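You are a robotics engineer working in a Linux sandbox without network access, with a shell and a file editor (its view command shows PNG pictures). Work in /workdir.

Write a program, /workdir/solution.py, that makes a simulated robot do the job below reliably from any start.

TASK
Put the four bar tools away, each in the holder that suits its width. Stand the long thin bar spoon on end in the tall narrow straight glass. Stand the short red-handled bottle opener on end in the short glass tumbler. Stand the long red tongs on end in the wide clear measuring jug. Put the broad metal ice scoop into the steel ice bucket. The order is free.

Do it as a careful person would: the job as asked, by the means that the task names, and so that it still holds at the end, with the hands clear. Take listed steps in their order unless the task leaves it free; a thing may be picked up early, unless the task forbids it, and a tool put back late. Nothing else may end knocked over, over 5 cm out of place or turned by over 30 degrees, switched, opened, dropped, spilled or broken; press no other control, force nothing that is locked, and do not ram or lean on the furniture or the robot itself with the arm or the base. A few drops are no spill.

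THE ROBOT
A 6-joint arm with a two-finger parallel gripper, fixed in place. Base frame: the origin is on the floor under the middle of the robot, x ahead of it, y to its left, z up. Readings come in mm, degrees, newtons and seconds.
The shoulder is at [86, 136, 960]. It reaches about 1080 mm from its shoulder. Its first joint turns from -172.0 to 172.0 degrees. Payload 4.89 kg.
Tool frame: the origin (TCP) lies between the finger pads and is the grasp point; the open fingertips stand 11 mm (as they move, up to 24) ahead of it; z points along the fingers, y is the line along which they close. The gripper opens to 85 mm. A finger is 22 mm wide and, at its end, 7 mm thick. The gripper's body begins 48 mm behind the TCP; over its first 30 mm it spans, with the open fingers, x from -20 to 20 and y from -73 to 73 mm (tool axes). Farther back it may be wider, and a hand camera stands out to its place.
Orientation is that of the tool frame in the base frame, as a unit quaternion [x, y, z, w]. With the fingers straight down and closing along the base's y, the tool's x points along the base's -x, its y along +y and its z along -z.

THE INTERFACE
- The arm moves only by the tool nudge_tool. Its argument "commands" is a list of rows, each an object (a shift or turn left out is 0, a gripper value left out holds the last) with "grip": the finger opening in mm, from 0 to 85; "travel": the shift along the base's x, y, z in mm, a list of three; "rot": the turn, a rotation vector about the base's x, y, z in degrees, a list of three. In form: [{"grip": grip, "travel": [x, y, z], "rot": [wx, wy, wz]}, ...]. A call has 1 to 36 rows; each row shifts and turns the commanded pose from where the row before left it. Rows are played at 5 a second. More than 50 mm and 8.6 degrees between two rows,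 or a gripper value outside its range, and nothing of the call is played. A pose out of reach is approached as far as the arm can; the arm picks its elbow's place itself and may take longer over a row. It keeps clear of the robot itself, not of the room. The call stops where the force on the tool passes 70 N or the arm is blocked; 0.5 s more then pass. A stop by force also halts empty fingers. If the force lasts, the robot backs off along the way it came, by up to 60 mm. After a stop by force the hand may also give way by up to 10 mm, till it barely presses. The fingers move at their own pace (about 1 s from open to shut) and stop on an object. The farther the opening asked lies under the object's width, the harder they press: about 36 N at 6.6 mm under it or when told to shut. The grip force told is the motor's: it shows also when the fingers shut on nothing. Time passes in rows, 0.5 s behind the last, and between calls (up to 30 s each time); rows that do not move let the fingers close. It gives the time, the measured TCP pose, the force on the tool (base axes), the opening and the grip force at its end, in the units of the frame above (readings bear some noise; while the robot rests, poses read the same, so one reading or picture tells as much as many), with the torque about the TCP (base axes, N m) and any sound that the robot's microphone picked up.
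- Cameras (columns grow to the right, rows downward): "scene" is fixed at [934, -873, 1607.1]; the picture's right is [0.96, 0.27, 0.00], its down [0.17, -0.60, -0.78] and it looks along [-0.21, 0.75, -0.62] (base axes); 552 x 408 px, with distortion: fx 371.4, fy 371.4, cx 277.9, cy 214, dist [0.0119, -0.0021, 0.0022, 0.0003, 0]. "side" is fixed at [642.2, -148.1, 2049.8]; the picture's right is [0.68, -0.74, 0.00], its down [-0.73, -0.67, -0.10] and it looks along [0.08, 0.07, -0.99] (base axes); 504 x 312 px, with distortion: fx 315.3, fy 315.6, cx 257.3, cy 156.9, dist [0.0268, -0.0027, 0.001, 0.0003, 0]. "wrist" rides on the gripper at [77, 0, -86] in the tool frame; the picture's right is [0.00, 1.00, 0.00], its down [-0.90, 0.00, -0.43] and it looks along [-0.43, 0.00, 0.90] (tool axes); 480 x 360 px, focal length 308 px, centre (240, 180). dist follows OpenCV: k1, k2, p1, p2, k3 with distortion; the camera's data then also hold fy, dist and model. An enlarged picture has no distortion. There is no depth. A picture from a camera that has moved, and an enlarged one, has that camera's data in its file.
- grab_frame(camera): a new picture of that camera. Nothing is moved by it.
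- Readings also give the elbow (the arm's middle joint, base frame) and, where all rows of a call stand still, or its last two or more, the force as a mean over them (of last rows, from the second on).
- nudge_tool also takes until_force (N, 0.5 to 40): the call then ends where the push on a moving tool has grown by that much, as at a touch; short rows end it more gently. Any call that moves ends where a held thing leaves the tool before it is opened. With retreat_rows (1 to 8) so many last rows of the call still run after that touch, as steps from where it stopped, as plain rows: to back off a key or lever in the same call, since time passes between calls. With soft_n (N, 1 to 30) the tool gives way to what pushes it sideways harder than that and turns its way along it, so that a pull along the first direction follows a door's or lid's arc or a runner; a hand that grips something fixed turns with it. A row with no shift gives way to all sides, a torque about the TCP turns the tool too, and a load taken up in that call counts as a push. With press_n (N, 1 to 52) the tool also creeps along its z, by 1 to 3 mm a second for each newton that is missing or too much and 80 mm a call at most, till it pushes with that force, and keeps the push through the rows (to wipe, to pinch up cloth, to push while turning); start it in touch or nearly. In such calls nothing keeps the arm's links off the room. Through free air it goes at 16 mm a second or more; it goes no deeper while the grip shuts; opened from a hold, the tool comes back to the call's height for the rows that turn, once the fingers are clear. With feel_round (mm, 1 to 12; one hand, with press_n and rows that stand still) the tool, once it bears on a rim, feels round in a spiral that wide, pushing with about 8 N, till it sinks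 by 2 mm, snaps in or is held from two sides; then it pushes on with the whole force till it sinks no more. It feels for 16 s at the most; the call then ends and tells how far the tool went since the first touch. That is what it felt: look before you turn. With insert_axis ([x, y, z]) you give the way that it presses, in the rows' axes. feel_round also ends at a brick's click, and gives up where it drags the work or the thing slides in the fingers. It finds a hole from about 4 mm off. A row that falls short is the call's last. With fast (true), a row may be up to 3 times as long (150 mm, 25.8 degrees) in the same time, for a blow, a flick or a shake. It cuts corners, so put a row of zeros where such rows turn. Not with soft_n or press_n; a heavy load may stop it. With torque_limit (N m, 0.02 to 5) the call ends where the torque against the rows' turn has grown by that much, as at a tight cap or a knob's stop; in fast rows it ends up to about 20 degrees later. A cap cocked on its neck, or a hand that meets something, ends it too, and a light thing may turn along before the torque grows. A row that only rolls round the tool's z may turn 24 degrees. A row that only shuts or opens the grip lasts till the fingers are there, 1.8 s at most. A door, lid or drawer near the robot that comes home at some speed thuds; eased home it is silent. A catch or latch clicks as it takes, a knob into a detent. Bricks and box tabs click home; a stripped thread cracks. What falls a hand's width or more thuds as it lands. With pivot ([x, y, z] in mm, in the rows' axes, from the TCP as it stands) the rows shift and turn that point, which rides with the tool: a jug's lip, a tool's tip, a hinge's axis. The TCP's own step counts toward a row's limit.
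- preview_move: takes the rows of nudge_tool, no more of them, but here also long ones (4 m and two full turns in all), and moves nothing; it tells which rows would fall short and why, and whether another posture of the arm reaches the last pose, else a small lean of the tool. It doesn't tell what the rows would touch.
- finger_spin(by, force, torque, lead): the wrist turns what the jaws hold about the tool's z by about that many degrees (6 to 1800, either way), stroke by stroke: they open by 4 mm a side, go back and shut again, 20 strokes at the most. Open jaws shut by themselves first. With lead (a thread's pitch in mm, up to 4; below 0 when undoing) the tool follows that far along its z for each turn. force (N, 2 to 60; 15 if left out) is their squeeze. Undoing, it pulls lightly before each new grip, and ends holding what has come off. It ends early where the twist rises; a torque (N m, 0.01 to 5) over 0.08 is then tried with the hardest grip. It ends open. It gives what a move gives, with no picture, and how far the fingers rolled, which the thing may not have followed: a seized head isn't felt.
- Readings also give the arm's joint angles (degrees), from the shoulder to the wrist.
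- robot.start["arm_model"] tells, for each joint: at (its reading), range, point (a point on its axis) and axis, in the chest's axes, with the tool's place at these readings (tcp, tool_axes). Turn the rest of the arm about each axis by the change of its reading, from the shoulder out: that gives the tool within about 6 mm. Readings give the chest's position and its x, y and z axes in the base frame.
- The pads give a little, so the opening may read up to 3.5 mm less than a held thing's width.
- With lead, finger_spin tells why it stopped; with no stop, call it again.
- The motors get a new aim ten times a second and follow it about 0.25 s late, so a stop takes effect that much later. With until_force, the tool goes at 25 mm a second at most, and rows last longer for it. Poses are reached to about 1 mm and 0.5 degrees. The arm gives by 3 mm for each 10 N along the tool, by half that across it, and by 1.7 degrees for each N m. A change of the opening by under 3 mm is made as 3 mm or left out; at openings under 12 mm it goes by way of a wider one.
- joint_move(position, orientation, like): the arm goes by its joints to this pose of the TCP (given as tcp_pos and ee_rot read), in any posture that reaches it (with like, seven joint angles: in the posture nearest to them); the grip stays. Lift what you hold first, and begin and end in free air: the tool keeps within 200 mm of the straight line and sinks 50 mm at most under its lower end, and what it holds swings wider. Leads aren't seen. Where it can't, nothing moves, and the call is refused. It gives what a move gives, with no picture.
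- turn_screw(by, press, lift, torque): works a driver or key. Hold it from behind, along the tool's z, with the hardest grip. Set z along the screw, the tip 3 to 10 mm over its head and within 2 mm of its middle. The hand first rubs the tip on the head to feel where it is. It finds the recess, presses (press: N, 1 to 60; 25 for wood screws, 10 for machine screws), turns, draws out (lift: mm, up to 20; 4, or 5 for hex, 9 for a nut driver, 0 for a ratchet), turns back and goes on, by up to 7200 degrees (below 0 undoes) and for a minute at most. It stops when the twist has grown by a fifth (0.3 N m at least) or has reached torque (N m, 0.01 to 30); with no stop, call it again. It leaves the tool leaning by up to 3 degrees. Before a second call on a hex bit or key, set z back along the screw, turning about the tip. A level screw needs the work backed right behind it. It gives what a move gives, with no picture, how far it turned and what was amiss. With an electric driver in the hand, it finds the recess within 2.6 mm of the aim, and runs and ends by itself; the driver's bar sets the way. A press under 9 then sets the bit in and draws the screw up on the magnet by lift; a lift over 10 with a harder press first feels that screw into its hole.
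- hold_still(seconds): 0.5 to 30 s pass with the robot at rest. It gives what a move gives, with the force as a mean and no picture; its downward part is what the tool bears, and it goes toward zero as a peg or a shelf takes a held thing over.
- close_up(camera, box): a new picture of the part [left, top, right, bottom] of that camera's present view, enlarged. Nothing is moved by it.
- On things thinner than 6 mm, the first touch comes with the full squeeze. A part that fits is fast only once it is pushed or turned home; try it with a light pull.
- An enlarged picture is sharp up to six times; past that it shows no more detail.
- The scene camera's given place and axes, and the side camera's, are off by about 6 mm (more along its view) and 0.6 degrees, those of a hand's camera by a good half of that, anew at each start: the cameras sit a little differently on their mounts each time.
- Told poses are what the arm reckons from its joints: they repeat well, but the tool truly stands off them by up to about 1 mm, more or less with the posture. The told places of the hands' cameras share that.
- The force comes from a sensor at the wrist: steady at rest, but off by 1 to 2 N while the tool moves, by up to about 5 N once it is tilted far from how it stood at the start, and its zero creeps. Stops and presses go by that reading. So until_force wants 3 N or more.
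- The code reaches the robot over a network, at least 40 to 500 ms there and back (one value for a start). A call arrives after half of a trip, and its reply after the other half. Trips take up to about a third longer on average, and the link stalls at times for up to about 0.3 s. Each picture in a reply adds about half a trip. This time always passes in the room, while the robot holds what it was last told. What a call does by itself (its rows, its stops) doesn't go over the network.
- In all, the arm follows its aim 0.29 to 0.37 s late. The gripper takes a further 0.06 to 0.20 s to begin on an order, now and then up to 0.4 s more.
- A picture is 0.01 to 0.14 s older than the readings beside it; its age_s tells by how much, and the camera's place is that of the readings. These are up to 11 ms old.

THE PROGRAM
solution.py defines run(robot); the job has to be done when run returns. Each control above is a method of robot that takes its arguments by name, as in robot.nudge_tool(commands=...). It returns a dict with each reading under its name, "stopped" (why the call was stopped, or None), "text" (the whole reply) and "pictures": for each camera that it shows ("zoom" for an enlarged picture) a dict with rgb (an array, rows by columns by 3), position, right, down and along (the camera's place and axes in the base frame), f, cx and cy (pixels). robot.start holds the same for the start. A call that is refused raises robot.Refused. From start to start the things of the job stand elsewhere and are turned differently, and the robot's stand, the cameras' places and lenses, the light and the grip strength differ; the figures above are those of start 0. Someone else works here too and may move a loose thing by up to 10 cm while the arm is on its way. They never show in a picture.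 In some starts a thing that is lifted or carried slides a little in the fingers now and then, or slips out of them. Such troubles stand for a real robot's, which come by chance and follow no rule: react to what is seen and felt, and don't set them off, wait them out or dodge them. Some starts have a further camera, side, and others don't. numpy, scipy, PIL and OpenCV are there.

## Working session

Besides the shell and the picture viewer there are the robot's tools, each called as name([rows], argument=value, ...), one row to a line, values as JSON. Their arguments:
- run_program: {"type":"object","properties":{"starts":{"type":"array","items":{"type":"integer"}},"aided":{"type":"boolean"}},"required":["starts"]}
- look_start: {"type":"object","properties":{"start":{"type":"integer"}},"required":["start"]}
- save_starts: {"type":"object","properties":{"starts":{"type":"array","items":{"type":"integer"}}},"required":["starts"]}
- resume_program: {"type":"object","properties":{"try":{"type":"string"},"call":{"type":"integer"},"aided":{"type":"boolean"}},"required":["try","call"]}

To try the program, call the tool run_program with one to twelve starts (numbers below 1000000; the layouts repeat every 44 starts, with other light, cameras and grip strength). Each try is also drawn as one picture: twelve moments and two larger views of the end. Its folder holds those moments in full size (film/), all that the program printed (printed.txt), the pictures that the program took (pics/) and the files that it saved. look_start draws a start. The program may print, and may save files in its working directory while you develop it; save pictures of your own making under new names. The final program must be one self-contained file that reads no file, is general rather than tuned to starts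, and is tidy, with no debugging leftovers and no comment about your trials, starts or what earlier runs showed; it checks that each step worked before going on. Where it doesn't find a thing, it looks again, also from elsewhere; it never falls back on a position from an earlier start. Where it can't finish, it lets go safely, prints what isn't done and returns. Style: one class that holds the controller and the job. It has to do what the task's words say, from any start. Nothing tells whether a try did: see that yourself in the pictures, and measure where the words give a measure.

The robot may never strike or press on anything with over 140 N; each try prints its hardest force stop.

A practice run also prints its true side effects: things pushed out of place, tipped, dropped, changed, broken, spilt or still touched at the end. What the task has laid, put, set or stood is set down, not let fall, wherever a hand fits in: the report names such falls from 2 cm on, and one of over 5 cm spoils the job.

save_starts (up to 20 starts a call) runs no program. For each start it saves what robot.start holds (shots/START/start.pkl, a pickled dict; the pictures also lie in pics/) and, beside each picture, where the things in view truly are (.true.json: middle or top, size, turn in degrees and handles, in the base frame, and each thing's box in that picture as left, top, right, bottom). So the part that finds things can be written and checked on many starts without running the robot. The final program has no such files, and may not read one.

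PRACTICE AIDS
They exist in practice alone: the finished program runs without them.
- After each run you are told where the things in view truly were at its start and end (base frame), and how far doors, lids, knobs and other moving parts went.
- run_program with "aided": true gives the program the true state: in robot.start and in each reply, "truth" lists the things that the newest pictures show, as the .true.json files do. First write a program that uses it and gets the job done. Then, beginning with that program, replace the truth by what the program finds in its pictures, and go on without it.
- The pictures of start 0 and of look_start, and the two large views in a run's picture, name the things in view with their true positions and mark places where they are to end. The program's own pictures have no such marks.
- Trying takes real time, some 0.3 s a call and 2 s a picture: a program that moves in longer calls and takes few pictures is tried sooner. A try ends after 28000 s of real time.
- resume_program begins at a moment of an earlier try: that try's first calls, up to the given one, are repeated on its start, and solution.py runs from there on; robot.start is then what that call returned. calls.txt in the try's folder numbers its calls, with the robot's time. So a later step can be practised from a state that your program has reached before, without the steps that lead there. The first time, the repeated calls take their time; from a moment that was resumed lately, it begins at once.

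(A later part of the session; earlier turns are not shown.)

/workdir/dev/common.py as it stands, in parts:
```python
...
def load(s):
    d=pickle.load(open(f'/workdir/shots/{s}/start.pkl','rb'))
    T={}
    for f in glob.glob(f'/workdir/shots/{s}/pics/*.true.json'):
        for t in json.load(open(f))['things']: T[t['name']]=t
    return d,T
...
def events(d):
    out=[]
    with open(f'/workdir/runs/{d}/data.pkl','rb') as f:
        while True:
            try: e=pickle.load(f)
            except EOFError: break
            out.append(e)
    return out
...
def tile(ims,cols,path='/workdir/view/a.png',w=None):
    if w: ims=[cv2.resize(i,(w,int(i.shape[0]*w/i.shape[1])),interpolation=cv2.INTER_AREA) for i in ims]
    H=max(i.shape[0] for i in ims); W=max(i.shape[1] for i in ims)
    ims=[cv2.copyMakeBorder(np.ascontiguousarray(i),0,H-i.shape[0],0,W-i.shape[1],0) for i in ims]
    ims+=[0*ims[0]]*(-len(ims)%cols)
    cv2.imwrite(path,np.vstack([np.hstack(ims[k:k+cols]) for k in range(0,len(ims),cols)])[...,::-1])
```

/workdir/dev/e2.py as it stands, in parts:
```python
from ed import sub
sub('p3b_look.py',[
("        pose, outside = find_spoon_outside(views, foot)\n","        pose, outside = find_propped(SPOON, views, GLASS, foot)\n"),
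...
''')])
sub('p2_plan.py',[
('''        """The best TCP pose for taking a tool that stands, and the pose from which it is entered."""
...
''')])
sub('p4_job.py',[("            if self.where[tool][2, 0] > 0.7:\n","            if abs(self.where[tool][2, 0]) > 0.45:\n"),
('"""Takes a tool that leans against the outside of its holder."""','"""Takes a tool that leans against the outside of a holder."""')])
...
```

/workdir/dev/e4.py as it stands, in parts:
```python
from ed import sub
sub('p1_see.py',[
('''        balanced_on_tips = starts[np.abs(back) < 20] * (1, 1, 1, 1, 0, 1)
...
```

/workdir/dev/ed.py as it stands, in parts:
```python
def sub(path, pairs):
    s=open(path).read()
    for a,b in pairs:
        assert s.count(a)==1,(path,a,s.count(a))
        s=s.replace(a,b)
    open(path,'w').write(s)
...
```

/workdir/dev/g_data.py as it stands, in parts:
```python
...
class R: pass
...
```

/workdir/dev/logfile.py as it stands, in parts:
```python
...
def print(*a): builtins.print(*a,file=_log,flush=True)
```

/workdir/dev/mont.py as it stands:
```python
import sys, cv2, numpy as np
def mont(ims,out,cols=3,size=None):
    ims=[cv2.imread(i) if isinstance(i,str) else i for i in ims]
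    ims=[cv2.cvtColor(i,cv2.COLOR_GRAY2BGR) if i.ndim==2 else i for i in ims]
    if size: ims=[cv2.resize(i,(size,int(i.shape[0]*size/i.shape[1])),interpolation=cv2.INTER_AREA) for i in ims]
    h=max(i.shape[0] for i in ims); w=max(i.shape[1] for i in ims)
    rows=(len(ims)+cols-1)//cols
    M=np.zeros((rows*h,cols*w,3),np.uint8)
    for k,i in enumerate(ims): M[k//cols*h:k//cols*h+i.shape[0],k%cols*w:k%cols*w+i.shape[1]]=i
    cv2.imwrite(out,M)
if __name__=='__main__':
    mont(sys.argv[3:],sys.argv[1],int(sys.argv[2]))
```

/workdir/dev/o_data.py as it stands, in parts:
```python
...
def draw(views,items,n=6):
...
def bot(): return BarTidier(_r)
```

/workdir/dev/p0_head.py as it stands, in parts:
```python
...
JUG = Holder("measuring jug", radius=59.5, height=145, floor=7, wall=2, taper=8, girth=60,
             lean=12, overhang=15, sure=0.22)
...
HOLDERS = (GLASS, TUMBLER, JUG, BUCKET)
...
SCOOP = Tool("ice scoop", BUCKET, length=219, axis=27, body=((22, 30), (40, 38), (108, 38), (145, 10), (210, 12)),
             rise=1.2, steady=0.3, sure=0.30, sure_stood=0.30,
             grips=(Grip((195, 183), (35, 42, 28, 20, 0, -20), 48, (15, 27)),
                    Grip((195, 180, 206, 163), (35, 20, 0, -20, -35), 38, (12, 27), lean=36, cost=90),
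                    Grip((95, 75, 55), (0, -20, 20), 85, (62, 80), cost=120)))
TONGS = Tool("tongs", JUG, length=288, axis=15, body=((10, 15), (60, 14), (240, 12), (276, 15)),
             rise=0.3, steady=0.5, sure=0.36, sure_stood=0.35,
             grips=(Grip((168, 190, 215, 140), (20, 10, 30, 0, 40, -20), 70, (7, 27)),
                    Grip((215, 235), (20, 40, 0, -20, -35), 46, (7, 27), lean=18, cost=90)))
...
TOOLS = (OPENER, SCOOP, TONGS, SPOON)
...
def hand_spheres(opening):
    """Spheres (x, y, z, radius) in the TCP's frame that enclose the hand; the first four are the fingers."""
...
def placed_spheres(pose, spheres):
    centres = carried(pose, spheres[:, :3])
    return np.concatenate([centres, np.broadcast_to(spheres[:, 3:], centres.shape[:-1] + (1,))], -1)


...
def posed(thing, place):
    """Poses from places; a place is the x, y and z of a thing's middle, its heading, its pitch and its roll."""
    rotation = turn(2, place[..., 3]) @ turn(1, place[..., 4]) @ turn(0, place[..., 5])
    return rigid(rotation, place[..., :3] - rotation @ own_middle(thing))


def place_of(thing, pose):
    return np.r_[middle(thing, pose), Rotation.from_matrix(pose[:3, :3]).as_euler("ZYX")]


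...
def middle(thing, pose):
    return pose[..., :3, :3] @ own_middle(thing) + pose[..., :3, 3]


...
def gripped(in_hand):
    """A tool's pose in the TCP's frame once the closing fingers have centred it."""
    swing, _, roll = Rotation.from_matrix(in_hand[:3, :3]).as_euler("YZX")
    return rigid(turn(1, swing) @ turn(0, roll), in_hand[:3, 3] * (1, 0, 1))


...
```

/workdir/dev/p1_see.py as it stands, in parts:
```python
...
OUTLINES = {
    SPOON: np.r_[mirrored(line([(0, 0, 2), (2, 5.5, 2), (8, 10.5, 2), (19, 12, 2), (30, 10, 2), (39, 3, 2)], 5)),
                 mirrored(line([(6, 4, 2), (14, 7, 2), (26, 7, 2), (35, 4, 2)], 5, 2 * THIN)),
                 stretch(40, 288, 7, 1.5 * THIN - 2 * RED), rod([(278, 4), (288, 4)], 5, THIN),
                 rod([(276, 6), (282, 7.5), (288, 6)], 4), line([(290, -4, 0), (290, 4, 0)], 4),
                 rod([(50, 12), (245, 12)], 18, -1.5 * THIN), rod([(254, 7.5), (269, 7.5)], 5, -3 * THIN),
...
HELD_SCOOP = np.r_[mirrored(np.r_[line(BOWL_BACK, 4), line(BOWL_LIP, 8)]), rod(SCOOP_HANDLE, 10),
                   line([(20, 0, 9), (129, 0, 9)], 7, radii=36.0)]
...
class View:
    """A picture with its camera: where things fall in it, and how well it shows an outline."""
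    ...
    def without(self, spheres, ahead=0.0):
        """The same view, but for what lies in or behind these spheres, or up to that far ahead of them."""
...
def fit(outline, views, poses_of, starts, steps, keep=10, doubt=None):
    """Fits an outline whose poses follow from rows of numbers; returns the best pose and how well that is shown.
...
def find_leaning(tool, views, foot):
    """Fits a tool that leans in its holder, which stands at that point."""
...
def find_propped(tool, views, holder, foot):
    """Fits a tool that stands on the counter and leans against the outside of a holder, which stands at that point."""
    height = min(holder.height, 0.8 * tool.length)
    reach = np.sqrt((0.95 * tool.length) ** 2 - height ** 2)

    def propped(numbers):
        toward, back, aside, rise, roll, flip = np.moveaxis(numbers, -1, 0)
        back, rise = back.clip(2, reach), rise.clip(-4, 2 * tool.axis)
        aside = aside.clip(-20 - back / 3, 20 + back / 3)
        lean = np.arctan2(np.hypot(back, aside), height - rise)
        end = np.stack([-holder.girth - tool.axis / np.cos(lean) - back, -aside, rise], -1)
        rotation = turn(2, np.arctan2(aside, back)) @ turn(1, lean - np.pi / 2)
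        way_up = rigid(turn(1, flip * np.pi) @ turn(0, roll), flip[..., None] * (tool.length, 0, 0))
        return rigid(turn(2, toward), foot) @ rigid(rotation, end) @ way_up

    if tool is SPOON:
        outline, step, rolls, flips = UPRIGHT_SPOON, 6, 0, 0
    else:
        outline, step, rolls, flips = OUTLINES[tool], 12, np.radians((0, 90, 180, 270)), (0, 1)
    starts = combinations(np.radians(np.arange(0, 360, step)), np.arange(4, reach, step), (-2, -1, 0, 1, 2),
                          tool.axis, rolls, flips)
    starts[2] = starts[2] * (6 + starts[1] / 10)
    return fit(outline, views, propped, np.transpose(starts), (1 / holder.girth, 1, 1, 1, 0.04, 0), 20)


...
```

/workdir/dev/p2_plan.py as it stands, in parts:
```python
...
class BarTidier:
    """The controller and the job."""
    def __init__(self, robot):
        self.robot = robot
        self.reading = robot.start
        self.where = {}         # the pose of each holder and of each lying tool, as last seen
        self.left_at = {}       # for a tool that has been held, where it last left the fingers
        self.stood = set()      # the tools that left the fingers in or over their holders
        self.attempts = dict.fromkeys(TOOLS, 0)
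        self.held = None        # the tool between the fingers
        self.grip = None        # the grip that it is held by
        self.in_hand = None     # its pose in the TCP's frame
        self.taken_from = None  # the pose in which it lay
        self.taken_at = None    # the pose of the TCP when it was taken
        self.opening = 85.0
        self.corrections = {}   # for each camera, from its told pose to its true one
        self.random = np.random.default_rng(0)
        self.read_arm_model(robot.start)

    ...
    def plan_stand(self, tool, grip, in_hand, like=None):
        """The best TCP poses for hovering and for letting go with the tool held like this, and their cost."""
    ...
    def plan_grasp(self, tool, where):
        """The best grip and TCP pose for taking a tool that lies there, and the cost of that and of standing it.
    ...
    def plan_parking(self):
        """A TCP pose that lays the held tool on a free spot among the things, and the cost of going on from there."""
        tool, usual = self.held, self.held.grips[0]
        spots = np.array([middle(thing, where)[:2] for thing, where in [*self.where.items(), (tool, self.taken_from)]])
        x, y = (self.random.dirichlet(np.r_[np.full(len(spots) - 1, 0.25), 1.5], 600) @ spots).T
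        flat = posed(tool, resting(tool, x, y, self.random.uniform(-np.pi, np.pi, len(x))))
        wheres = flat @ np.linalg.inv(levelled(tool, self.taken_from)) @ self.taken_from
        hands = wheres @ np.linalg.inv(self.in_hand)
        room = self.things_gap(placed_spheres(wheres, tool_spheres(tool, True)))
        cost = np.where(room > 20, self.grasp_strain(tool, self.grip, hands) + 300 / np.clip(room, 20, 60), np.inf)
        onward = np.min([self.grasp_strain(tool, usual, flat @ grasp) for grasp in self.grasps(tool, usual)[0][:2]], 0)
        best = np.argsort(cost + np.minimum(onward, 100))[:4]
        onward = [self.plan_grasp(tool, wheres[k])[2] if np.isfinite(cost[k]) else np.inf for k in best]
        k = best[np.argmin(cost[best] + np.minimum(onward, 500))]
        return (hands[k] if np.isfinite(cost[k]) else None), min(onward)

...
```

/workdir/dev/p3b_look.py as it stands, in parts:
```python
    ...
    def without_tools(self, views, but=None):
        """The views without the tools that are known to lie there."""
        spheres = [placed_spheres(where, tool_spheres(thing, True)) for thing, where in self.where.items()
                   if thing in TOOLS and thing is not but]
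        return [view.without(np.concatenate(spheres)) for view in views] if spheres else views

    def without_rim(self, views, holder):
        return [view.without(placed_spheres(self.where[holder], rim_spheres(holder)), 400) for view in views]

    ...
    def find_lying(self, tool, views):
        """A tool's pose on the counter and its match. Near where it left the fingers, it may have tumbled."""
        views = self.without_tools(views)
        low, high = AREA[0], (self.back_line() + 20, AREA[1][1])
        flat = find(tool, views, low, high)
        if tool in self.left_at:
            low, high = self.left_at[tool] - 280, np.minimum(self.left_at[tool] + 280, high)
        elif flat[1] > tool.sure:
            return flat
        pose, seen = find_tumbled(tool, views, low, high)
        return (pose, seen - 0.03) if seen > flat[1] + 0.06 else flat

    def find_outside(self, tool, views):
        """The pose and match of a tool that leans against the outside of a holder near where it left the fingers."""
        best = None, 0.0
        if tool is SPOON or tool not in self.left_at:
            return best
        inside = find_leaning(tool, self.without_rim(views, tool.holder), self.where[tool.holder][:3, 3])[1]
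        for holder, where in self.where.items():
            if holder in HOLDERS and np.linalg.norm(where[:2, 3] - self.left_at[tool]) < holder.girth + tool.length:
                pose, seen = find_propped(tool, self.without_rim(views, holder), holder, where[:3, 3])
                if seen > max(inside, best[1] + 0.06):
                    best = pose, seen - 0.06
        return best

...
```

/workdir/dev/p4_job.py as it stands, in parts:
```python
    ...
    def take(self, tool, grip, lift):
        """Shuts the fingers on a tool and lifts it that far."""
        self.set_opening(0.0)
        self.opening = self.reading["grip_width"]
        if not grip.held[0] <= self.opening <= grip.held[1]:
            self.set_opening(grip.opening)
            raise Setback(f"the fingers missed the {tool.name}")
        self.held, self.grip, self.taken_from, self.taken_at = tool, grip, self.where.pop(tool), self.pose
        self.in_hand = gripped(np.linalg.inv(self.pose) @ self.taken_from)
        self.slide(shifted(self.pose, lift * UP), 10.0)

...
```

run_program(starts=[1,5,9,14,20,27], aided=true)

```text
start 1: the program ran to its end; ended at 516 s after 258 calls; force stops 0; side effects: none; picture: runs/043_start1/film.png
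truly, at the start (base frame, mm): bar spoon middle [472.0, -359.0, 854.0], turned 93.0 degrees; tall glass middle [752.0, -441.0, 925.0], turned 127.0 degrees; bottle opener middle [665.0, -249.0, 862.0], turned -129.0 degrees; tumbler middle [889.0, -319.0, 896.0], turned -29.0 degrees; tongs middle [597.0, 40.0, 865.0], turned 53.0 degrees; measuring jug middle [957.0, -93.0, 922.0], turned 104.0 degrees; ice scoop middle [578.0, 289.0, 871.0], turned -74.0 degrees; ice bucket middle [906.0, 343.0, 945.0], turned -126.0 degrees
truly, at the end (base frame, mm): bar spoon middle [766.0, -463.0, 1000.0], turned 121.0 degrees; tall glass middle [752.0, -441.0, 925.0], turned 127.0 degrees; bottle opener middle [896.0, -323.0, 923.0], turned 145.0 degrees; tumbler middle [889.0, -319.0, 896.0], turned -29.0 degrees; tongs middle [924.0, -116.0, 986.0], turned -2.0 degrees; measuring jug middle [958.0, -93.0, 922.0], turned 104.0 degrees; ice scoop middle [873.0, 334.0, 950.0], turned -174.0 degrees; ice bucket middle [905.0, 343.0, 945.0], turned -126.0 degrees
truly, parts that move: ice bucket handle turns from 93 (shut) to -93 (open) degrees: 93 at the start, 93 to 93 on the way, 93 at the end; sugar syrup pump slides from 0 (shut) to 18 (open) mm: -0 at the start, -0 to -0 on the way, -0 at the end; lime cordial pump slides from 0 (shut) to 18 (open) mm: -0 at the start, -0 to -0 on the way, -0 at the end; bar power switch turns from 0 (shut) to 90 (open) degrees: 90 at the start, 90 to 90 on the way, 90 at the end; gantry gin push bar slides from 0 (shut) to 12 (open) mm: -0 at the start, -0 to -0 on the way, -0 at the end; gantry whisky push bar slides from 0 (shut) to 12 (open) mm: -0 at the start, -0 to -0 on the way, -0 at the end; gantry curacao push bar slides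 from 0 (shut) to 12 (open) mm: -0 at the start, -0 to -0 on the way, -0 at the end

start 5: the program ran to its end; ended at 908 s after 392 calls; force stops 0; side effects: none; picture: runs/043_start5/film.png
truly, at the start (base frame, mm): bar spoon middle [508.0, -473.0, 854.0], turned -143.0 degrees; tall glass middle [728.0, -493.0, 925.0], turned 59.0 degrees; bottle opener middle [484.0, -252.0, 862.0], turned 132.0 degrees; tumbler middle [897.0, -441.0, 896.0], turned -19.0 degrees; tongs middle [721.0, -252.0, 865.0], turned -179.0 degrees; measuring jug middle [742.0, -115.0, 922.0], turned 8.0 degrees; ice scoop middle [527.0, 32.0, 871.0], turned 111.0 degrees; ice bucket middle [944.0, 104.0, 945.0], turned -142.0 degrees
truly, at the end (base frame, mm): bar spoon middle [750.0, -505.0, 1000.0], turned 150.0 degrees; tall glass middle [728.0, -493.0, 925.0], turned 59.0 degrees; bottle opener middle [888.0, -433.0, 921.0], turned -35.0 degrees; tumbler middle [897.0, -441.0, 896.0], turned -19.0 degrees; tongs middle [768.0, -108.0, 986.0], turned -149.0 degrees; measuring jug middle [743.0, -116.0, 922.0], turned 6.0 degrees; ice scoop middle [688.0, -15.0, 946.0], turned -67.0 degrees; ice bucket middle [944.0, 104.0, 945.0], turned -142.0 degrees
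truly, parts that move: ice bucket handle turns from 93 (shut) to -93 (open) degrees: 93 at the start, 93 to 93 on the way, 93 at the end; bar power switch turns from 0 (shut) to 90 (open) degrees: 90 at the start, 90 to 90 on the way, 90 at the end; lime cordial pump slides from 0 (shut) to 18 (open) mm: -0 at the start, -0 to -0 on the way, -0 at the end; sugar syrup pump slides from 0 (shut) to 18 (open) mm: -0 at the start, -0 to -0 on the way, -0 at the end; gantry curacao push bar slides from 0 (shut) to 12 (open) mm: -0 at the start, -0 to -0 on the way, -0 at the end; gantry whisky push bar slides from 0 (shut) to 12 (open) mm: -0 at the start, -0 to -0 on the way, -0 at the end; gantry gin push bar slides from 0 (shut) to 12 (open) mm: -0 at the start, -0 to -0 on the way, -0 at the end

start 9: the program ran to its end; ended at 514 s after 248 calls; force stops 0; side effects: none; picture: runs/043_start9/film.png
truly, at the start (base frame, mm): bar spoon middle [759.0, -423.0, 854.0], turned 142.0 degrees; tall glass middle [982.0, -396.0, 925.0], turned -107.0 degrees; bottle opener middle [580.0, -169.0, 862.0], turned 10.0 degrees; tumbler middle [859.0, -175.0, 896.0], turned -77.0 degrees; tongs middle [476.0, 26.0, 865.0], turned 64.0 degrees; measuring jug middle [890.0, 32.0, 922.0], turned -102.0 degrees; ice scoop middle [490.0, 281.0, 871.0], turned -55.0 degrees; ice bucket middle [906.0, 295.0, 945.0], turned -148.0 degrees
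truly, at the end (base frame, mm): bar spoon middle [956.0, -407.0, 1006.0], turned 23.0 degrees; tall glass middle [982.0, -396.0, 925.0], turned -107.0 degrees; bottle opener middle [848.0, -169.0, 920.0], turned -23.0 degrees; tumbler middle [859.0, -175.0, 896.0], turned -77.0 degrees; tongs middle [854.0, 60.0, 987.0], turned -32.0 degrees; measuring jug middle [890.0, 33.0, 922.0], turned -101.0 degrees; ice scoop middle [925.0, 339.0, 962.0], turned 68.0 degrees; ice bucket middle [906.0, 295.0, 945.0], turned -148.0 degrees
truly, parts that move: ice bucket handle turns from 93 (shut) to -93 (open) degrees: 93 at the start, 93 to 93 on the way, 93 at the end; bar power switch turns from 0 (shut) to 90 (open) degrees: 90 at the start, 90 to 90 on the way, 90 at the end; sugar syrup pump slides from 0 (shut) to 18 (open) mm: -0 at the start, -0 to -0 on the way, -0 at the end; lime cordial pump slides from 0 (shut) to 18 (open) mm: -0 at the start, -0 to -0 on the way, -0 at the end; gantry curacao push bar slides from 0 (shut) to 12 (open) mm: -0 at the start, -0 to -0 on the way, -0 at the end; gantry gin push bar slides from 0 (shut) to 12 (open) mm: -0 at the start, -0 to -0 on the way, -0 at the end; gantry whisky push bar slides from 0 (shut) to 12 (open) mm: -0 at the start, -0 to -0 on the way, -0 at the end

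start 14: the program ran to its end; ended at 3712 s after 1737 calls; force stops 0; side effects: none; picture: runs/043_start14/film.png
truly, at the start (base frame, mm): bar spoon middle [814.0, -437.0, 854.0], turned 56.0 degrees; tall glass middle [1032.0, -393.0, 925.0], turned 136.0 degrees; bottle opener middle [862.0, -167.0, 862.0], turned -111.0 degrees; tumbler middle [991.0, -251.0, 896.0], turned -98.0 degrees; tongs middle [778.0, -3.0, 865.0], turned -1.0 degrees; measuring jug middle [1097.0, -37.0, 922.0], turned -80.0 degrees; ice scoop middle [687.0, 208.0, 871.0], turned -121.0 degrees; ice bucket middle [995.0, 374.0, 945.0], turned 96.0 degrees
truly, at the end (base frame, mm): bar spoon middle [1012.0, -375.0, 1000.0], turned -38.0 degrees; tall glass middle [1032.0, -393.0, 925.0], turned 136.0 degrees; bottle opener middle [999.0, -254.0, 923.0], turned 163.0 degrees; tumbler middle [991.0, -251.0, 896.0], turned -98.0 degrees; tongs middle [1069.0, -59.0, 988.0], turned 21.0 degrees; measuring jug middle [1101.0, -40.0, 922.0], turned -74.0 degrees; ice scoop middle [1015.0, 131.0, 871.0], turned 2.0 degrees; ice bucket middle [995.0, 374.0, 945.0], turned 96.0 degrees
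truly, parts that move: sugar syrup pump slides from 0 (shut) to 18 (open) mm: -0 at the start, -0 to -0 on the way, -0 at the end; gantry curacao push bar slides from 0 (shut) to 12 (open) mm: -0 at the start, -0 to -0 on the way, -0 at the end; lime cordial pump slides from 0 (shut) to 18 (open) mm: -0 at the start, -0 to -0 on the way, -0 at the end; gantry whisky push bar slides from 0 (shut) to 12 (open) mm: -0 at the start, -0 to -0 on the way, -0 at the end; gantry gin push bar slides from 0 (shut) to 12 (open) mm: -0 at the start, -0 to -0 on the way, -0 at the end; ice bucket handle turns from 93 (shut) to -93 (open) degrees: 93 at the start, 93 to 93 on the way, 93 at the end; bar power switch turns from 0 (shut) to 90 (open) degrees: 90 at the start, 90 to 90 on the way, 90 at the end

start 20: the program ran to its end; ended at 688 s after 350 calls; force stops 0; side effects: none; picture: runs/043_start20/film.png
truly, at the start (base frame, mm): bar spoon middle [637.0, -190.0, 854.0], turned -173.0 degrees; tall glass middle [945.0, -70.0, 925.0], turned -140.0 degrees; bottle opener middle [738.0, -95.0, 862.0], turned -19.0 degrees; tumbler middle [660.0, -320.0, 896.0], turned 72.0 degrees; tongs middle [537.0, 111.0, 865.0], turned -12.0 degrees; measuring jug middle [882.0, 88.0, 922.0], turned 163.0 degrees; ice scoop middle [535.0, 263.0, 871.0], turned -27.0 degrees; ice bucket middle [881.0, 337.0, 945.0], turned -154.0 degrees
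truly, at the end (base frame, mm): bar spoon middle [919.0, -66.0, 1000.0], turned -8.0 degrees; tall glass middle [945.0, -70.0, 925.0], turned -140.0 degrees; bottle opener middle [663.0, -315.0, 923.0], turned -104.0 degrees; tumbler middle [661.0, -323.0, 896.0], turned 73.0 degrees; tongs middle [857.0, 97.0, 987.0], turned -30.0 degrees; measuring jug middle [880.0, 91.0, 922.0], turned 157.0 degrees; ice scoop middle [858.0, 333.0, 953.0], turned -143.0 degrees; ice bucket middle [881.0, 337.0, 945.0], turned -154.0 degrees
truly, parts that move: ice bucket handle turns from 93 (shut) to -93 (open) degrees: 93 at the start, 93 to 93 on the way, 93 at the end; lime cordial pump slides from 0 (shut) to 18 (open) mm: -0 at the start, -0 to -0 on the way, -0 at the end; sugar syrup pump slides from 0 (shut) to 18 (open) mm: -0 at the start, -0 to -0 on the way, -0 at the end; gantry curacao push bar slides from 0 (shut) to 12 (open) mm: -0 at the start, -0 to -0 on the way, -0 at the end; gantry whisky push bar slides from 0 (shut) to 12 (open) mm: -0 at the start, -0 to -0 on the way, -0 at the end; gantry gin push bar slides from 0 (shut) to 12 (open) mm: -0 at the start, -0 to -0 on the way, -0 at the end

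start 27: the program ran to its end; ended at 1056 s after 464 calls; force stops 0; side effects: none; picture: runs/043_start27/film.png
truly, at the start (base frame, mm): bar spoon middle [576.0, -421.0, 854.0], turned 133.0 degrees; tall glass middle [788.0, -397.0, 925.0], turned -104.0 degrees; bottle opener middle [656.0, -78.0, 862.0], turned 120.0 degrees; tumbler middle [1013.0, -168.0, 896.0], turned -109.0 degrees; tongs middle [637.0, -222.0, 865.0], turned 179.0 degrees; measuring jug middle [900.0, 154.0, 922.0], turned 70.0 degrees; ice scoop middle [571.0, 250.0, 871.0], turned -103.0 degrees; ice bucket middle [770.0, 385.0, 945.0], turned 177.0 degrees
truly, at the end (base frame, mm): bar spoon middle [803.0, -418.0, 999.0], turned 124.0 degrees; tall glass middle [788.0, -397.0, 925.0], turned -104.0 degrees; bottle opener middle [1005.0, -169.0, 923.0], turned -10.0 degrees; tumbler middle [1013.0, -168.0, 896.0], turned -109.0 degrees; tongs middle [934.0, 152.0, 986.0], turned -148.0 degrees; measuring jug middle [900.0, 154.0, 922.0], turned 70.0 degrees; ice scoop middle [751.0, 354.0, 951.0], turned -123.0 degrees; ice bucket middle [770.0, 384.0, 945.0], turned 177.0 degrees
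truly, parts that move: ice bucket handle turns from 93 (shut) to -93 (open) degrees: 93 at the start, 93 to 93 on the way, 93 at the end; sugar syrup pump slides from 0 (shut) to 18 (open) mm: -0 at the start, -0 to -0 on the way, -0 at the end; lime cordial pump slides from 0 (shut) to 18 (open) mm: -0 at the start, -0 to -0 on the way, -0 at the end; gantry curacao push bar slides from 0 (shut) to 12 (open) mm: -0 at the start, -0 to -0 on the way, -0 at the end; gantry whisky push bar slides from 0 (shut) to 12 (open) mm: -0 at the start, -0 to -0 on the way, -0 at the end; gantry gin push bar slides from 0 (shut) to 12 (open) mm: -0 at the start, -0 to -0 on the way, -0 at the end
```

```bash
cd /workdir/runs; for d in 043_start{1,5,9,20,27}; do echo "#### $d"; grep -E 'PROP|no prop|UPRIGHT|took|Setback|Not done|^# .* survey' $d/log.txt | sed -E 's/ mem.*//' | cut -c1-170; grep -oE 'propped\([a-z]+,[a-z]+\) 0\.(3[5-9]|[4-9].)' $d/log.txt | tr '\n' ' '; echo; done
```

```text
#### 043_start1
# 40 survey None glass:1 mbler:1 g jug:1 ucket:2 pener:3 scoop:3 tongs:0 spoon:2
PROP bottle opener tumbler [11. 16.  0.] [ 828. -332.  921.]
no prop ice scoop
PROP tongs measuring jug [341.  42.   0.] [847. -69. 962.]
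# 346 survey None glass:1 mbler:1 g jug:1 ucket:2 pener:3 scoop:in tongs:205[z111 p-45 r-3 tilt43] spoon:in
UPRIGHT tongs [851.0, -74.9, 961.5, -0.2, -0.8, -0.0]
  took 12.8 [[-0.5, -0.0, -0.87], [168.59, -0.0, -0.27]]
# 508 survey None glass:0 mbler:1 g jug:1 ucket:2 pener:in scoop:in tongs:in spoon:in
propped(tongs,jug) 0.64 propped(pener,ler) 0.44 
#### 043_start5
# 47 survey None glass:1 mbler:0 g jug:0 ucket:1 pener:1 scoop:16 tongs:3 spoon:2
PROP bottle opener tumbler [349.  35.   0.] [ 816. -425.  911.]
PROP ice scoop measuring jug [291.  31.   0.] [682.   3. 948.]
PROP tongs measuring jug [42. 48.  0.] [ 620. -213.  950.]
# 364 survey None glass:1 mbler:0 g jug:1 ucket:1 pener:2 scoop:- tongs:180[z100 p-39 r2 tilt37] spoon:in
# 473 survey None glass:1 mbler:0 g jug:0 ucket:1 pener:4 scoop:- tongs:180[z101 p-39 r3 tilt37] spoon:in
# 576 survey None glass:1 mbler:0 g jug:0 ucket:1 pener:4 scoop:- tongs:180[z101 p-39 r3 tilt37] spoon:in
UPRIGHT tongs [627.4, -210.9, 951.0, 0.9, -0.7, 0.1]
  took 13.6 [[-0.26, -0.0, -0.97], [190.62, 0.0, 0.68]]
# 810 survey None glass:1 mbler:1 g jug:1 ucket:1 pener:in scoop:- tongs:in spoon:in
# 900 survey None glass:0 mbler:0 g jug:1 ucket:1 pener:in scoop:- tongs:in spoon:in
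Not done: the ice scoop is not seen in the ice bucket.
propped(tongs,jug) 0.73 propped(pener,ler) 0.36 propped(tongs,jug) 0.74 propped(pener,ler) 0.35 propped(tongs,jug) 0.72 propped(tongs,jug) 0.36 
#### 043_start9
# 43 survey None glass:2 mbler:2 g jug:2 ucket:2 pener:3 scoop:2 tongs:3 spoon:3
PROP bottle opener tumbler [27. 14.  0.] [ 805. -201.  922.]
no prop ice scoop
no prop tongs
# 378 survey None glass:3 mbler:2 g jug:1 ucket:2 pener:137[z72 p-75 r172 tilt73] scoop:in tongs:in spoon:in
UPRIGHT bottle opener [807.9, -196.5, 921.7, 0.7, -1.3, 3.0]
  took 22.7 [[-0.5, -0.61, 0.61], [115.51, -0.75, 0.75]]
# 506 survey None glass:2 mbler:2 g jug:1 ucket:2 pener:in scoop:in tongs:in spoon:in
propped(pener,ler) 0.58 
#### 043_start20
# 41 survey None glass:2 mbler:1 g jug:2 ucket:3 pener:2 scoop:3 tongs:2 spoon:2
PROP bottle opener tumbler [221.  27.   0.] [ 714. -274.  916.]
PROP ice scoop measuring jug [ 51.  18. 270.] [828.   0. 958.]
no prop tongs
Setback: the tongs slipped out of the fingers.
# 320 survey None glass:2 mbler:2 g jug:3 ucket:3 pener:4 scoop:14[z29 p-4 r178 tilt169] tongs:3 spoon:in
Setback: the bottle opener slipped out of the fingers.
# 481 survey None glass:2 mbler:2 g jug:3 ucket:3 pener:5 scoop:17 tongs:in spoon:in
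# 681 survey None glass:3 mbler:1 g jug:2 ucket:4 pener:in scoop:in tongs:in spoon:in
propped(pener,ler) 0.41 propped(pener,ler) 0.38 
#### 043_start27
# 43 survey None glass:2 mbler:2 g jug:2 ucket:2 pener:2 scoop:2 tongs:4 spoon:2
PROP bottle opener tumbler [359.  30.   0.] [ 937. -165.  915.]
no prop ice scoop
Setback: the ice scoop slipped out of the fingers.
# 187 survey None glass:1 mbler:1 g jug:2 ucket:2 pener:3 scoop:2 tongs:4 spoon:2
Setback: the bottle opener slipped out of the fingers.
# 330 survey None glass:2 mbler:2 g jug:2 ucket:2 pener:5 scoop:2 tongs:4 spoon:2
Setback: the bottle opener slipped out of the fingers.
# 485 survey None glass:1 mbler:2 g jug:2 ucket:2 pener:4 scoop:3 tongs:3 spoon:2
Setback: the bottle opener slipped out of the fingers.
# 598 survey None glass:1 mbler:2 g jug:2 ucket:1 pener:3 scoop:2 tongs:4 spoon:1
PROP tongs measuring jug [114.  20. 270.] [928.  64. 989.]
Setback: the tongs slipped out of the fingers.
# 705 survey None glass:1 mbler:1 g jug:2 ucket:1 pener:3 scoop:2 tongs:3 spoon:1
# 1050 survey None glass:2 mbler:1 g jug:1 ucket:2 pener:in scoop:in tongs:in spoon:in
```

```bash
cd /workdir/runs; d=043_start14; grep -E 'PROP|no prop|UPRIGHT|took|Setback|Not done|^# .* survey|^==' $d/log.txt | sed -E 's/ mem.*//' | cut -c1-150 | head -60
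```

```text
# 45 survey None glass:2 mbler:2 g jug:2 ucket:0 pener:3 scoop:5 tongs:3 spoon:2
== bottle opener u 121.0 a 30.0 U lean -0.0 family 0 w 23.2
PROP bottle opener tumbler [47. 15.  0.] [ 951. -297.  922.]
== ice scoop u 196.0 a 35.0 U lean -0.0 family 0 w 21.9
PROP ice scoop measuring jug [29. 23.  0.] [998. -76. 955.]
== tongs u 220.0 a 30.0 L lean 0.0 family 0 w 14.3
no prop tongs
== bar spoon u 225.0 a 0.0 U lean -0.0 family 0 w 4.1
# 352 survey None glass:2 mbler:0 g jug:1 ucket:0 pener:2 scoop:4 tongs:in spoon:in
== bottle opener u 114.0 a -0.0 U lean -21.0 family 1 w 23.2
== ice scoop u 56.0 a -20.0 U lean 0.0 family 2 w 74.0
== ice scoop u 163.0 a -35.0 U lean 0.0 family 1 w 20.8
== ice scoop u 163.0 a -35.0 U lean 0.0 family 1 w 20.8
Setback: the ice scoop cannot be lined up with the ice bucket.
# 591 survey None glass:2 mbler:0 g jug:1 ucket:1 pener:in scoop:4 tongs:in spoon:in
== ice scoop u 164.0 a -35.0 L lean -0.0 family 1 w 20.8
== ice scoop u 162.0 a -35.0 U lean 0.0 family 1 w 20.5
== ice scoop u 164.0 a -35.0 U lean 0.0 family 1 w 20.8
Setback: the ice scoop cannot be lined up with the ice bucket.
# 792 survey None glass:2 mbler:1 g jug:2 ucket:0 pener:in scoop:5 tongs:in spoon:in
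== ice scoop u 162.0 a -35.0 U lean -0.0 family 1 w 20.8
== ice scoop u 161.0 a -35.0 U lean 0.0 family 1 w 20.5
== ice scoop u 163.0 a -35.0 L lean 0.0 family 1 w 20.5
Setback: the ice scoop cannot be lined up with the ice bucket.
# 986 survey None glass:1 mbler:1 g jug:1 ucket:1 pener:in scoop:5 tongs:in spoon:in
== ice scoop u 163.0 a -35.0 L lean 0.0 family 1 w 20.5
== ice scoop u 161.0 a -20.0 L lean 12.0 family 1 w 19.7
== ice scoop u 162.0 a -35.0 U lean 0.0 family 1 w 20.5
Setback: the ice scoop cannot be lined up with the ice bucket.
# 1170 survey None glass:2 mbler:1 g jug:1 ucket:1 pener:in scoop:5 tongs:in spoon:in
== ice scoop u 163.0 a -35.0 U lean -0.0 family 1 w 20.5
== ice scoop u 161.0 a -20.0 U lean -12.0 family 1 w 19.7
== ice scoop u 163.0 a -35.0 U lean 0.0 family 1 w 20.5
Setback: the ice scoop cannot be lined up with the ice bucket.
# 1352 survey None glass:2 mbler:1 g jug:1 ucket:1 pener:in scoop:5 tongs:in spoon:in
== ice scoop u 163.0 a -35.0 U lean 0.0 family 1 w 20.5
== ice scoop u 165.0 a -35.0 L lean -0.0 family 1 w 20.5
== ice scoop u 163.0 a -35.0 L lean 0.0 family 1 w 20.5
Setback: the ice scoop cannot be lined up with the ice bucket.
# 1538 survey None glass:2 mbler:1 g jug:1 ucket:1 pener:in scoop:5 tongs:in spoon:in
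== ice scoop u 197.0 a -35.0 L lean 0.0 family 1 w 21.9
== ice scoop u 196.0 a -35.0 U lean 0.0 family 1 w 21.9
== ice scoop u 166.0 a -35.0 L lean -0.0 family 1 w 20.8
Setback: the ice scoop cannot be lined up with the ice bucket.
# 1730 survey None glass:3 mbler:2 g jug:1 ucket:1 pener:in scoop:4 tongs:in spoon:in
== ice scoop u 180.0 a -20.0 L lean 12.0 family 1 w 21.6
== ice scoop u 179.0 a -20.0 U lean -12.0 family 1 w 21.6
== ice scoop u 177.0 a -35.0 L lean 12.0 family 1 w 21.6
Setback: the ice scoop cannot be lined up with the ice bucket.
# 1921 survey None glass:2 mbler:2 g jug:1 ucket:1 pener:in scoop:4 tongs:in spoon:in
== ice scoop u 162.0 a -35.0 U lean 0.0 family 1 w 20.5
== ice scoop u 162.0 a -35.0 U lean -0.0 family 1 w 20.5
== ice scoop u 162.0 a -35.0 U lean 0.0 family 1 w 20.5
Setback: the ice scoop cannot be lined up with the ice bucket.
# 2106 survey None glass:2 mbler:1 g jug:1 ucket:1 pener:in scoop:5 tongs:in spoon:in
== ice scoop u 179.0 a -35.0 U lean 0.0 family 1 w 22.4
== ice scoop u 165.0 a -35.0 L lean 0.0 family 1 w 20.8
== ice scoop u 163.0 a -35.0 L lean 0.0 family 1 w 20.5
Setback: the ice scoop cannot be lined up with the ice bucket.
# 2296 survey None glass:2 mbler:1 g jug:1 ucket:1 pener:in scoop:4 tongs:in spoon:in
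```

```bash
cd /workdir/dev; grep -E '^# .* (survey|after spoon)' ../runs/043_start5/log.txt | grep -oE '(propped\(scoop,[a-z]+\) [0-9.]+( at \[[^]]*\])?|find(_tumbled|_leaning)?\(scoop\) [0-9.]+)' | tr '\n' ';'; echo; grep -E 'MOVED ice scoop' ../runs/043_start14/log.txt | sed 's/.*to //' | awk 'NR<14' ; python3 - <<'E'
from common import *
ims=[cv2.imread(sorted(glob.glob(f'/workdir/runs/043_start{s}/film/*'))[-1])[...,::-1] for s in (5,14)]
tile(ims,2,w=700)
E
```

```text
find(scoop) 0.33;find(scoop) 0.34;find_leaning(scoop) 0.27;propped(scoop,jug) 0.32 at [ 6.492e+02 -2.272e+02  9.595e+02 -2.200e+00  8.000e-01  1.900e+00];propped(scoop,ket) 0.11;find(scoop) 0.19;find_tumbled(scoop) 0.19;find_leaning(scoop) 0.24;find_leaning(scoop) 0.27;propped(scoop,jug) 0.32 at [ 6.498e+02 -2.271e+02  9.605e+02 -2.200e+00  8.000e-01  1.900e+00];propped(scoop,ket) 0.10;find(scoop) 0.21;find_tumbled(scoop) 0.20;find_leaning(scoop) 0.27;find_leaning(scoop) 0.24;propped(scoop,jug) 0.32 at [ 6.510e+02 -2.216e+02  9.668e+02 -2.200e+00  8.000e-01  1.900e+00];propped(scoop,ket) 0.09;find(scoop) 0.20;find_tumbled(scoop) 0.20;find_leaning(scoop) 0.21;find_leaning(scoop) 0.27;propped(scoop,jug) 0.28;propped(scoop,ket) 0.10;find(scoop) 0.19;find_tumbled(scoop) 0.18;find_leaning(scoop) 0.21;find_leaning(scoop) 0.26;propped(scoop,jug) 0.28;propped(scoop,ket) 0.13;find(scoop) 0.24;find_tumbled(scoop) 0.22;find_leaning(scoop) 0.22;
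[1040.0, -126.0, 871.0] yaw 31.0->-27.0 tilt 23
[992.0, 116.0, 871.0] yaw 52.0->52.0 tilt 21
[992.0, 116.0, 871.0] yaw 43.0->43.0 tilt 21
[994.0, 125.0, 871.0] yaw 46.0->46.0 tilt 21
[1005.0, 96.0, 871.0] yaw 56.0->58.0 tilt 1
```

View /workdir/view/a.png

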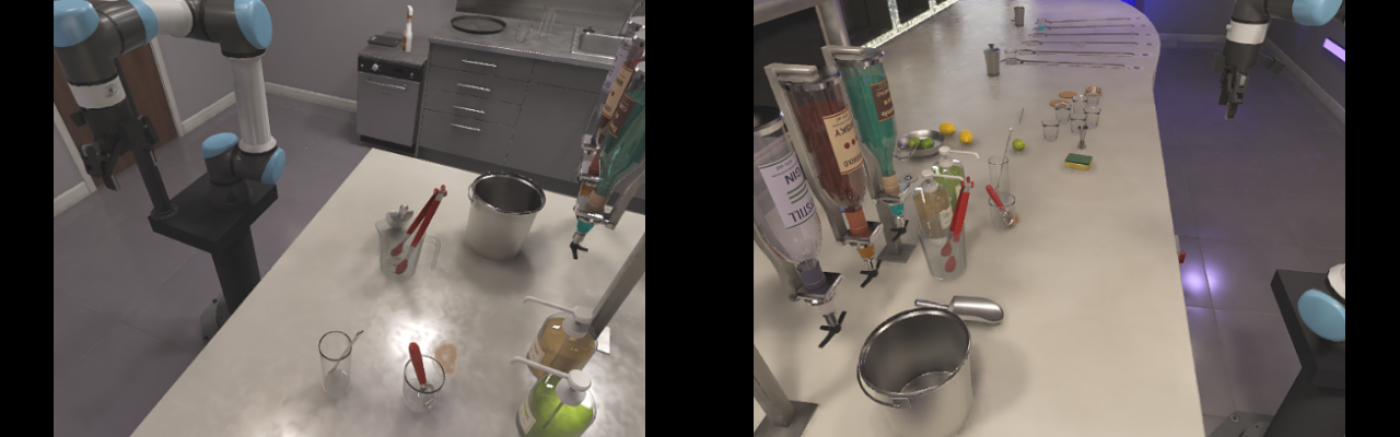

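```bash
cd /workdir/dev; cat > o_sc.py <<'E'
from o_data import *
ev=events('043_start5'); k=[i for i,e in enumerate(ev) if e['tag']=='survey'][1]; e=ev[k]; C=e['corrections']
sh=[s for x in ev[k-2:k+1] for s in x['shots'] if s['camera']=='wrist' and abs(s['pose'][2,3]-1345)<8][:15]
print(len(sh))
V=[View(dec(s),C['wrist']).without(placed_spheres(s['pose'],hand_spheres(85))[:12]) for s in sh]
b=bot(); b.where={JUG:e['where']['measuring jug'],TONGS:e['where']['tongs']}; foot=b.where[JUG][:3,3]; W=b.without_tools(b.without_rim(V,JUG))
base=OUTLINES[SCOOP]; res=[]
for name,o in (('lying',base),('held',HELD_SCOOP)):
    OUTLINES[SCOOP]=o
    p,s=find_propped(SCOOP,W,JUG,foot); print(name,s,place_of(SCOOP,p).round(2))
    st=np.array([np.r_[688+dx,-15+dy,950+dz,h,pp,r] for dx in (-10,0,10) for dy in (-10,0,10) for dz in (-10,5) for h in np.radians((-77,-67,-57)) for pp in (-.8,-.9,-1,-1.1) for r in np.arange(0,6.28,.4)])
    q,s=fit(o,W,lambda t:posed(SCOOP,t),st,(1,1,1,.01,.01,.04),20); print(' free',s,place_of(SCOOP,q).round(2)); res.append((o,q))
draw(V,res,3)
E
python3 o_sc.py
```

```text
15
lying 0.28368149439896123 [ 6.7948e+02 -9.5700e+00  9.6400e+02 -1.2700e+00 -9.1000e-01  1.6000e-01]
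 free 0.4102836039846436 [ 6.8572e+02 -1.1470e+01  9.5034e+02 -1.1900e+00 -8.4000e-01  1.1000e-01]
held 0.3215521502608333 [ 6.8275e+02 -1.0670e+01  9.5980e+02 -1.2600e+00 -9.8000e-01  2.3000e-01]
 free 0.43870514437644864 [ 6.8603e+02 -1.1880e+01  9.5086e+02 -1.1900e+00 -8.7000e-01  1.4000e-01]
```

View /workdir/view/a.png

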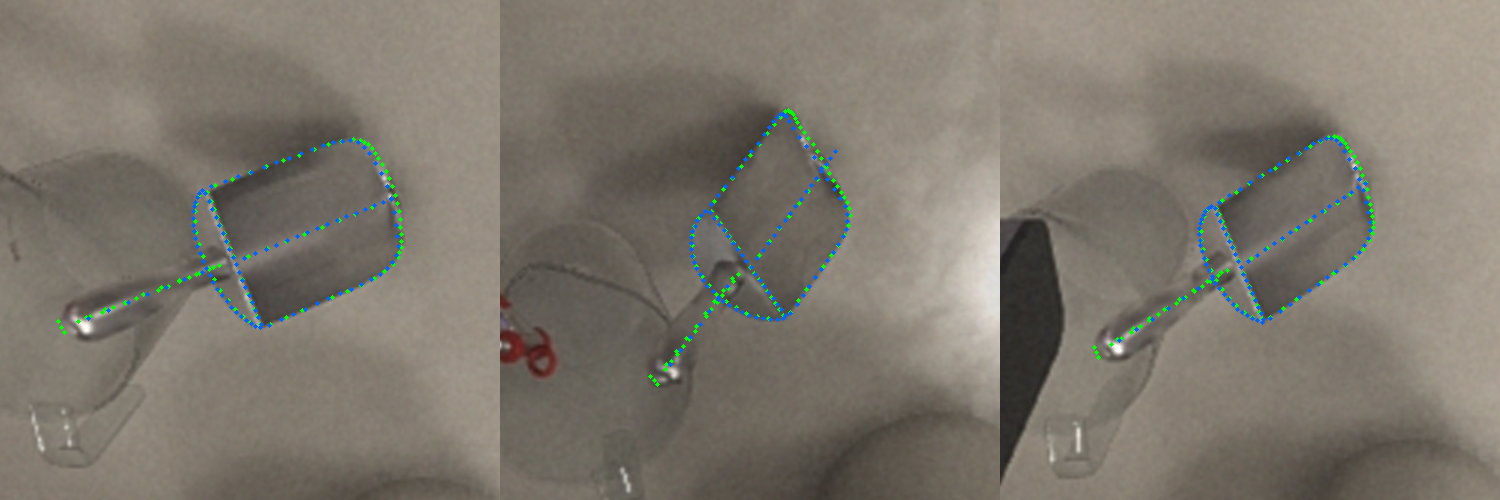

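```bash
cd /workdir/dev; cat > e5.py <<'E'
from ed import sub
sub('p1_see.py',[
('''        toward, back, aside, rise, roll, flip = np.moveaxis(numbers, -1, 0)
        back, rise = back.clip(2, reach), rise.clip(-4, 2 * tool.axis)
''','''        toward, back, aside, rise, off_rim, roll, flip = np.moveaxis(numbers, -1, 0)
        back, rise, off_rim = back.clip(2, reach), rise.clip(-4, 2 * tool.axis), off_rim.clip(3, 1.3 * tool.axis)
'''),
("-holder.girth - tool.axis / np.cos(lean) - back","-holder.girth - off_rim / np.cos(lean) - back"),
("                          tool.axis, rolls, flips)","                          0.7 * tool.axis, min(tool.axis, 12), rolls, flips)"),
("(1 / holder.girth, 1, 1, 1, 0.04, 0), 20)","(1 / holder.girth, 1, 1, 1, 0.7, 0.04, 0), 20)")])
sub('p3b_look.py',[
('''        inside = find_leaning(tool, self.without_rim(views, tool.holder), self.where[tool.holder][:3, 3])[1]
''','''        views = self.without_tools(views)
        inside = find_leaning(tool, self.without_rim(views, tool.holder), self.where[tool.holder][:3, 3])[1]
''')])
sub('p2_plan.py',[
('''        self.left_at = {}       # for a tool that has been held, where it last left the fingers
''','''        self.first_lay = {}     # for a tool that has been held, the pose in which it was first taken
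        self.left_at = {}       # and where it last left the fingers
'''),
('''        spots = np.array([middle(thing, where)[:2] for thing, where in [*self.where.items(), (tool, self.taken_from)]])
''','''        known = *self.where.items(), *self.first_lay.items(), (tool, self.taken_from)
        spots = np.array([middle(thing, where)[:2] for thing, where in known])
''')])
sub('p4_job.py',[
('''        self.in_hand = gripped(''','''        self.first_lay.setdefault(tool, self.taken_from)
        self.in_hand = gripped(''')])
E
PYTHONPATH=. python3 e5.py; sed -i 's/^for name,o in .*/for name,o in (("lying",base),):/' o_sc.py; python3 o_sc.py; python3 o_243.py
cat > o_park.py <<'E'
from o_data import *
ev=events('043_start14'); S=[e for e in ev if e['tag']=='survey']
d,T=load(14); r=R(); r.start=d
N={t.name:t for t in TOOLS+HOLDERS}
for e in (S[1],S[2],S[5]):
  for mem in (0,1):
    b=BarTidier(r); b.where={N[k]:v for k,v in e['where'].items() if k!='bottle opener'}
    if mem: b.first_lay={t:S[0]['where'][t.name] for t in TOOLS}
    out=[]
    for n in range(4):
        grip,hand,c=b.plan_grasp(SCOOP,b.where[SCOOP]); b.held,b.grip,b.taken_from=SCOOP,grip,b.where.pop(SCOOP); b.in_hand=gripped(np.linalg.inv(hand)@b.taken_from)
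        cost=b.plan_stand(SCOOP,grip,b.in_hand)[2]; out.append(f"{middle(SCOOP,b.taken_from)[:2].round()} c{c:.0f} stand {cost:.0f}")
        if cost<45: break
        p,onward=b.plan_parking()
        if p is None or onward+10>=cost: out.append('stand'); break
        b.where[SCOOP]=p@b.in_hand; b.held=None
    print(mem,' -> '.join(out))
E
python3 o_park.py
```

```text
15
lying 0.40849815554813673 [ 6.8596e+02 -1.1380e+01  9.5007e+02 -1.1900e+00 -8.4000e-01  1.1000e-01]
 free 0.4102836039846436 [ 6.8572e+02 -1.1470e+01  9.5034e+02 -1.1900e+00 -8.4000e-01  1.1000e-01]
['003_wrist', '131_wrist', '184_wrist', '235_wrist', '286_wrist', '351_wrist', '422_wrist']
286_wrist [929. 119. 850.] in 0.283 out 0.659 [ 8.4186e+02  1.1105e+02  9.8755e+02 -1.8000e-01 -9.3000e-01 -1.3900e+00] [758. 126. 872.] 1.4 1.6
351_wrist [928. 119. 850.] in 0.322 out 0.667 [ 8.3976e+02  1.1109e+02  9.8770e+02 -1.8000e-01 -9.5000e-01 -1.3900e+00] [758. 126. 870.] 1.4 1.5
422_wrist [929. 119. 850.] in 0.284 out 0.652 [ 8.4013e+02  1.1156e+02  9.8762e+02 -1.7000e-01 -9.5000e-01 -1.4000e+00] [758. 126. 870.] 1.3 1.5
0 [1041. -124.] c249 stand inf -> [1034. -134.] c243 stand inf -> [1008.  105.] c232 stand inf -> [1006.  127.] c229 stand inf
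1 [1041. -124.] c249 stand inf -> [805.  89.] c47 stand 34
0 [994. 167.] c224 stand inf -> [994. 149.] c222 stand inf -> [996. 127.] c222 stand inf -> [996. 124.] c222 stand inf
1 [994. 167.] c224 stand inf -> [ 833. -173.] c47 stand 34
0 [994. 114.] c222 stand inf -> [995. 107.] c222 stand inf -> [996. 139.] c222 stand inf -> [995. 121.] c222 stand inf
1 [994. 114.] c222 stand inf -> [893.  39.] c47 stand 35
```

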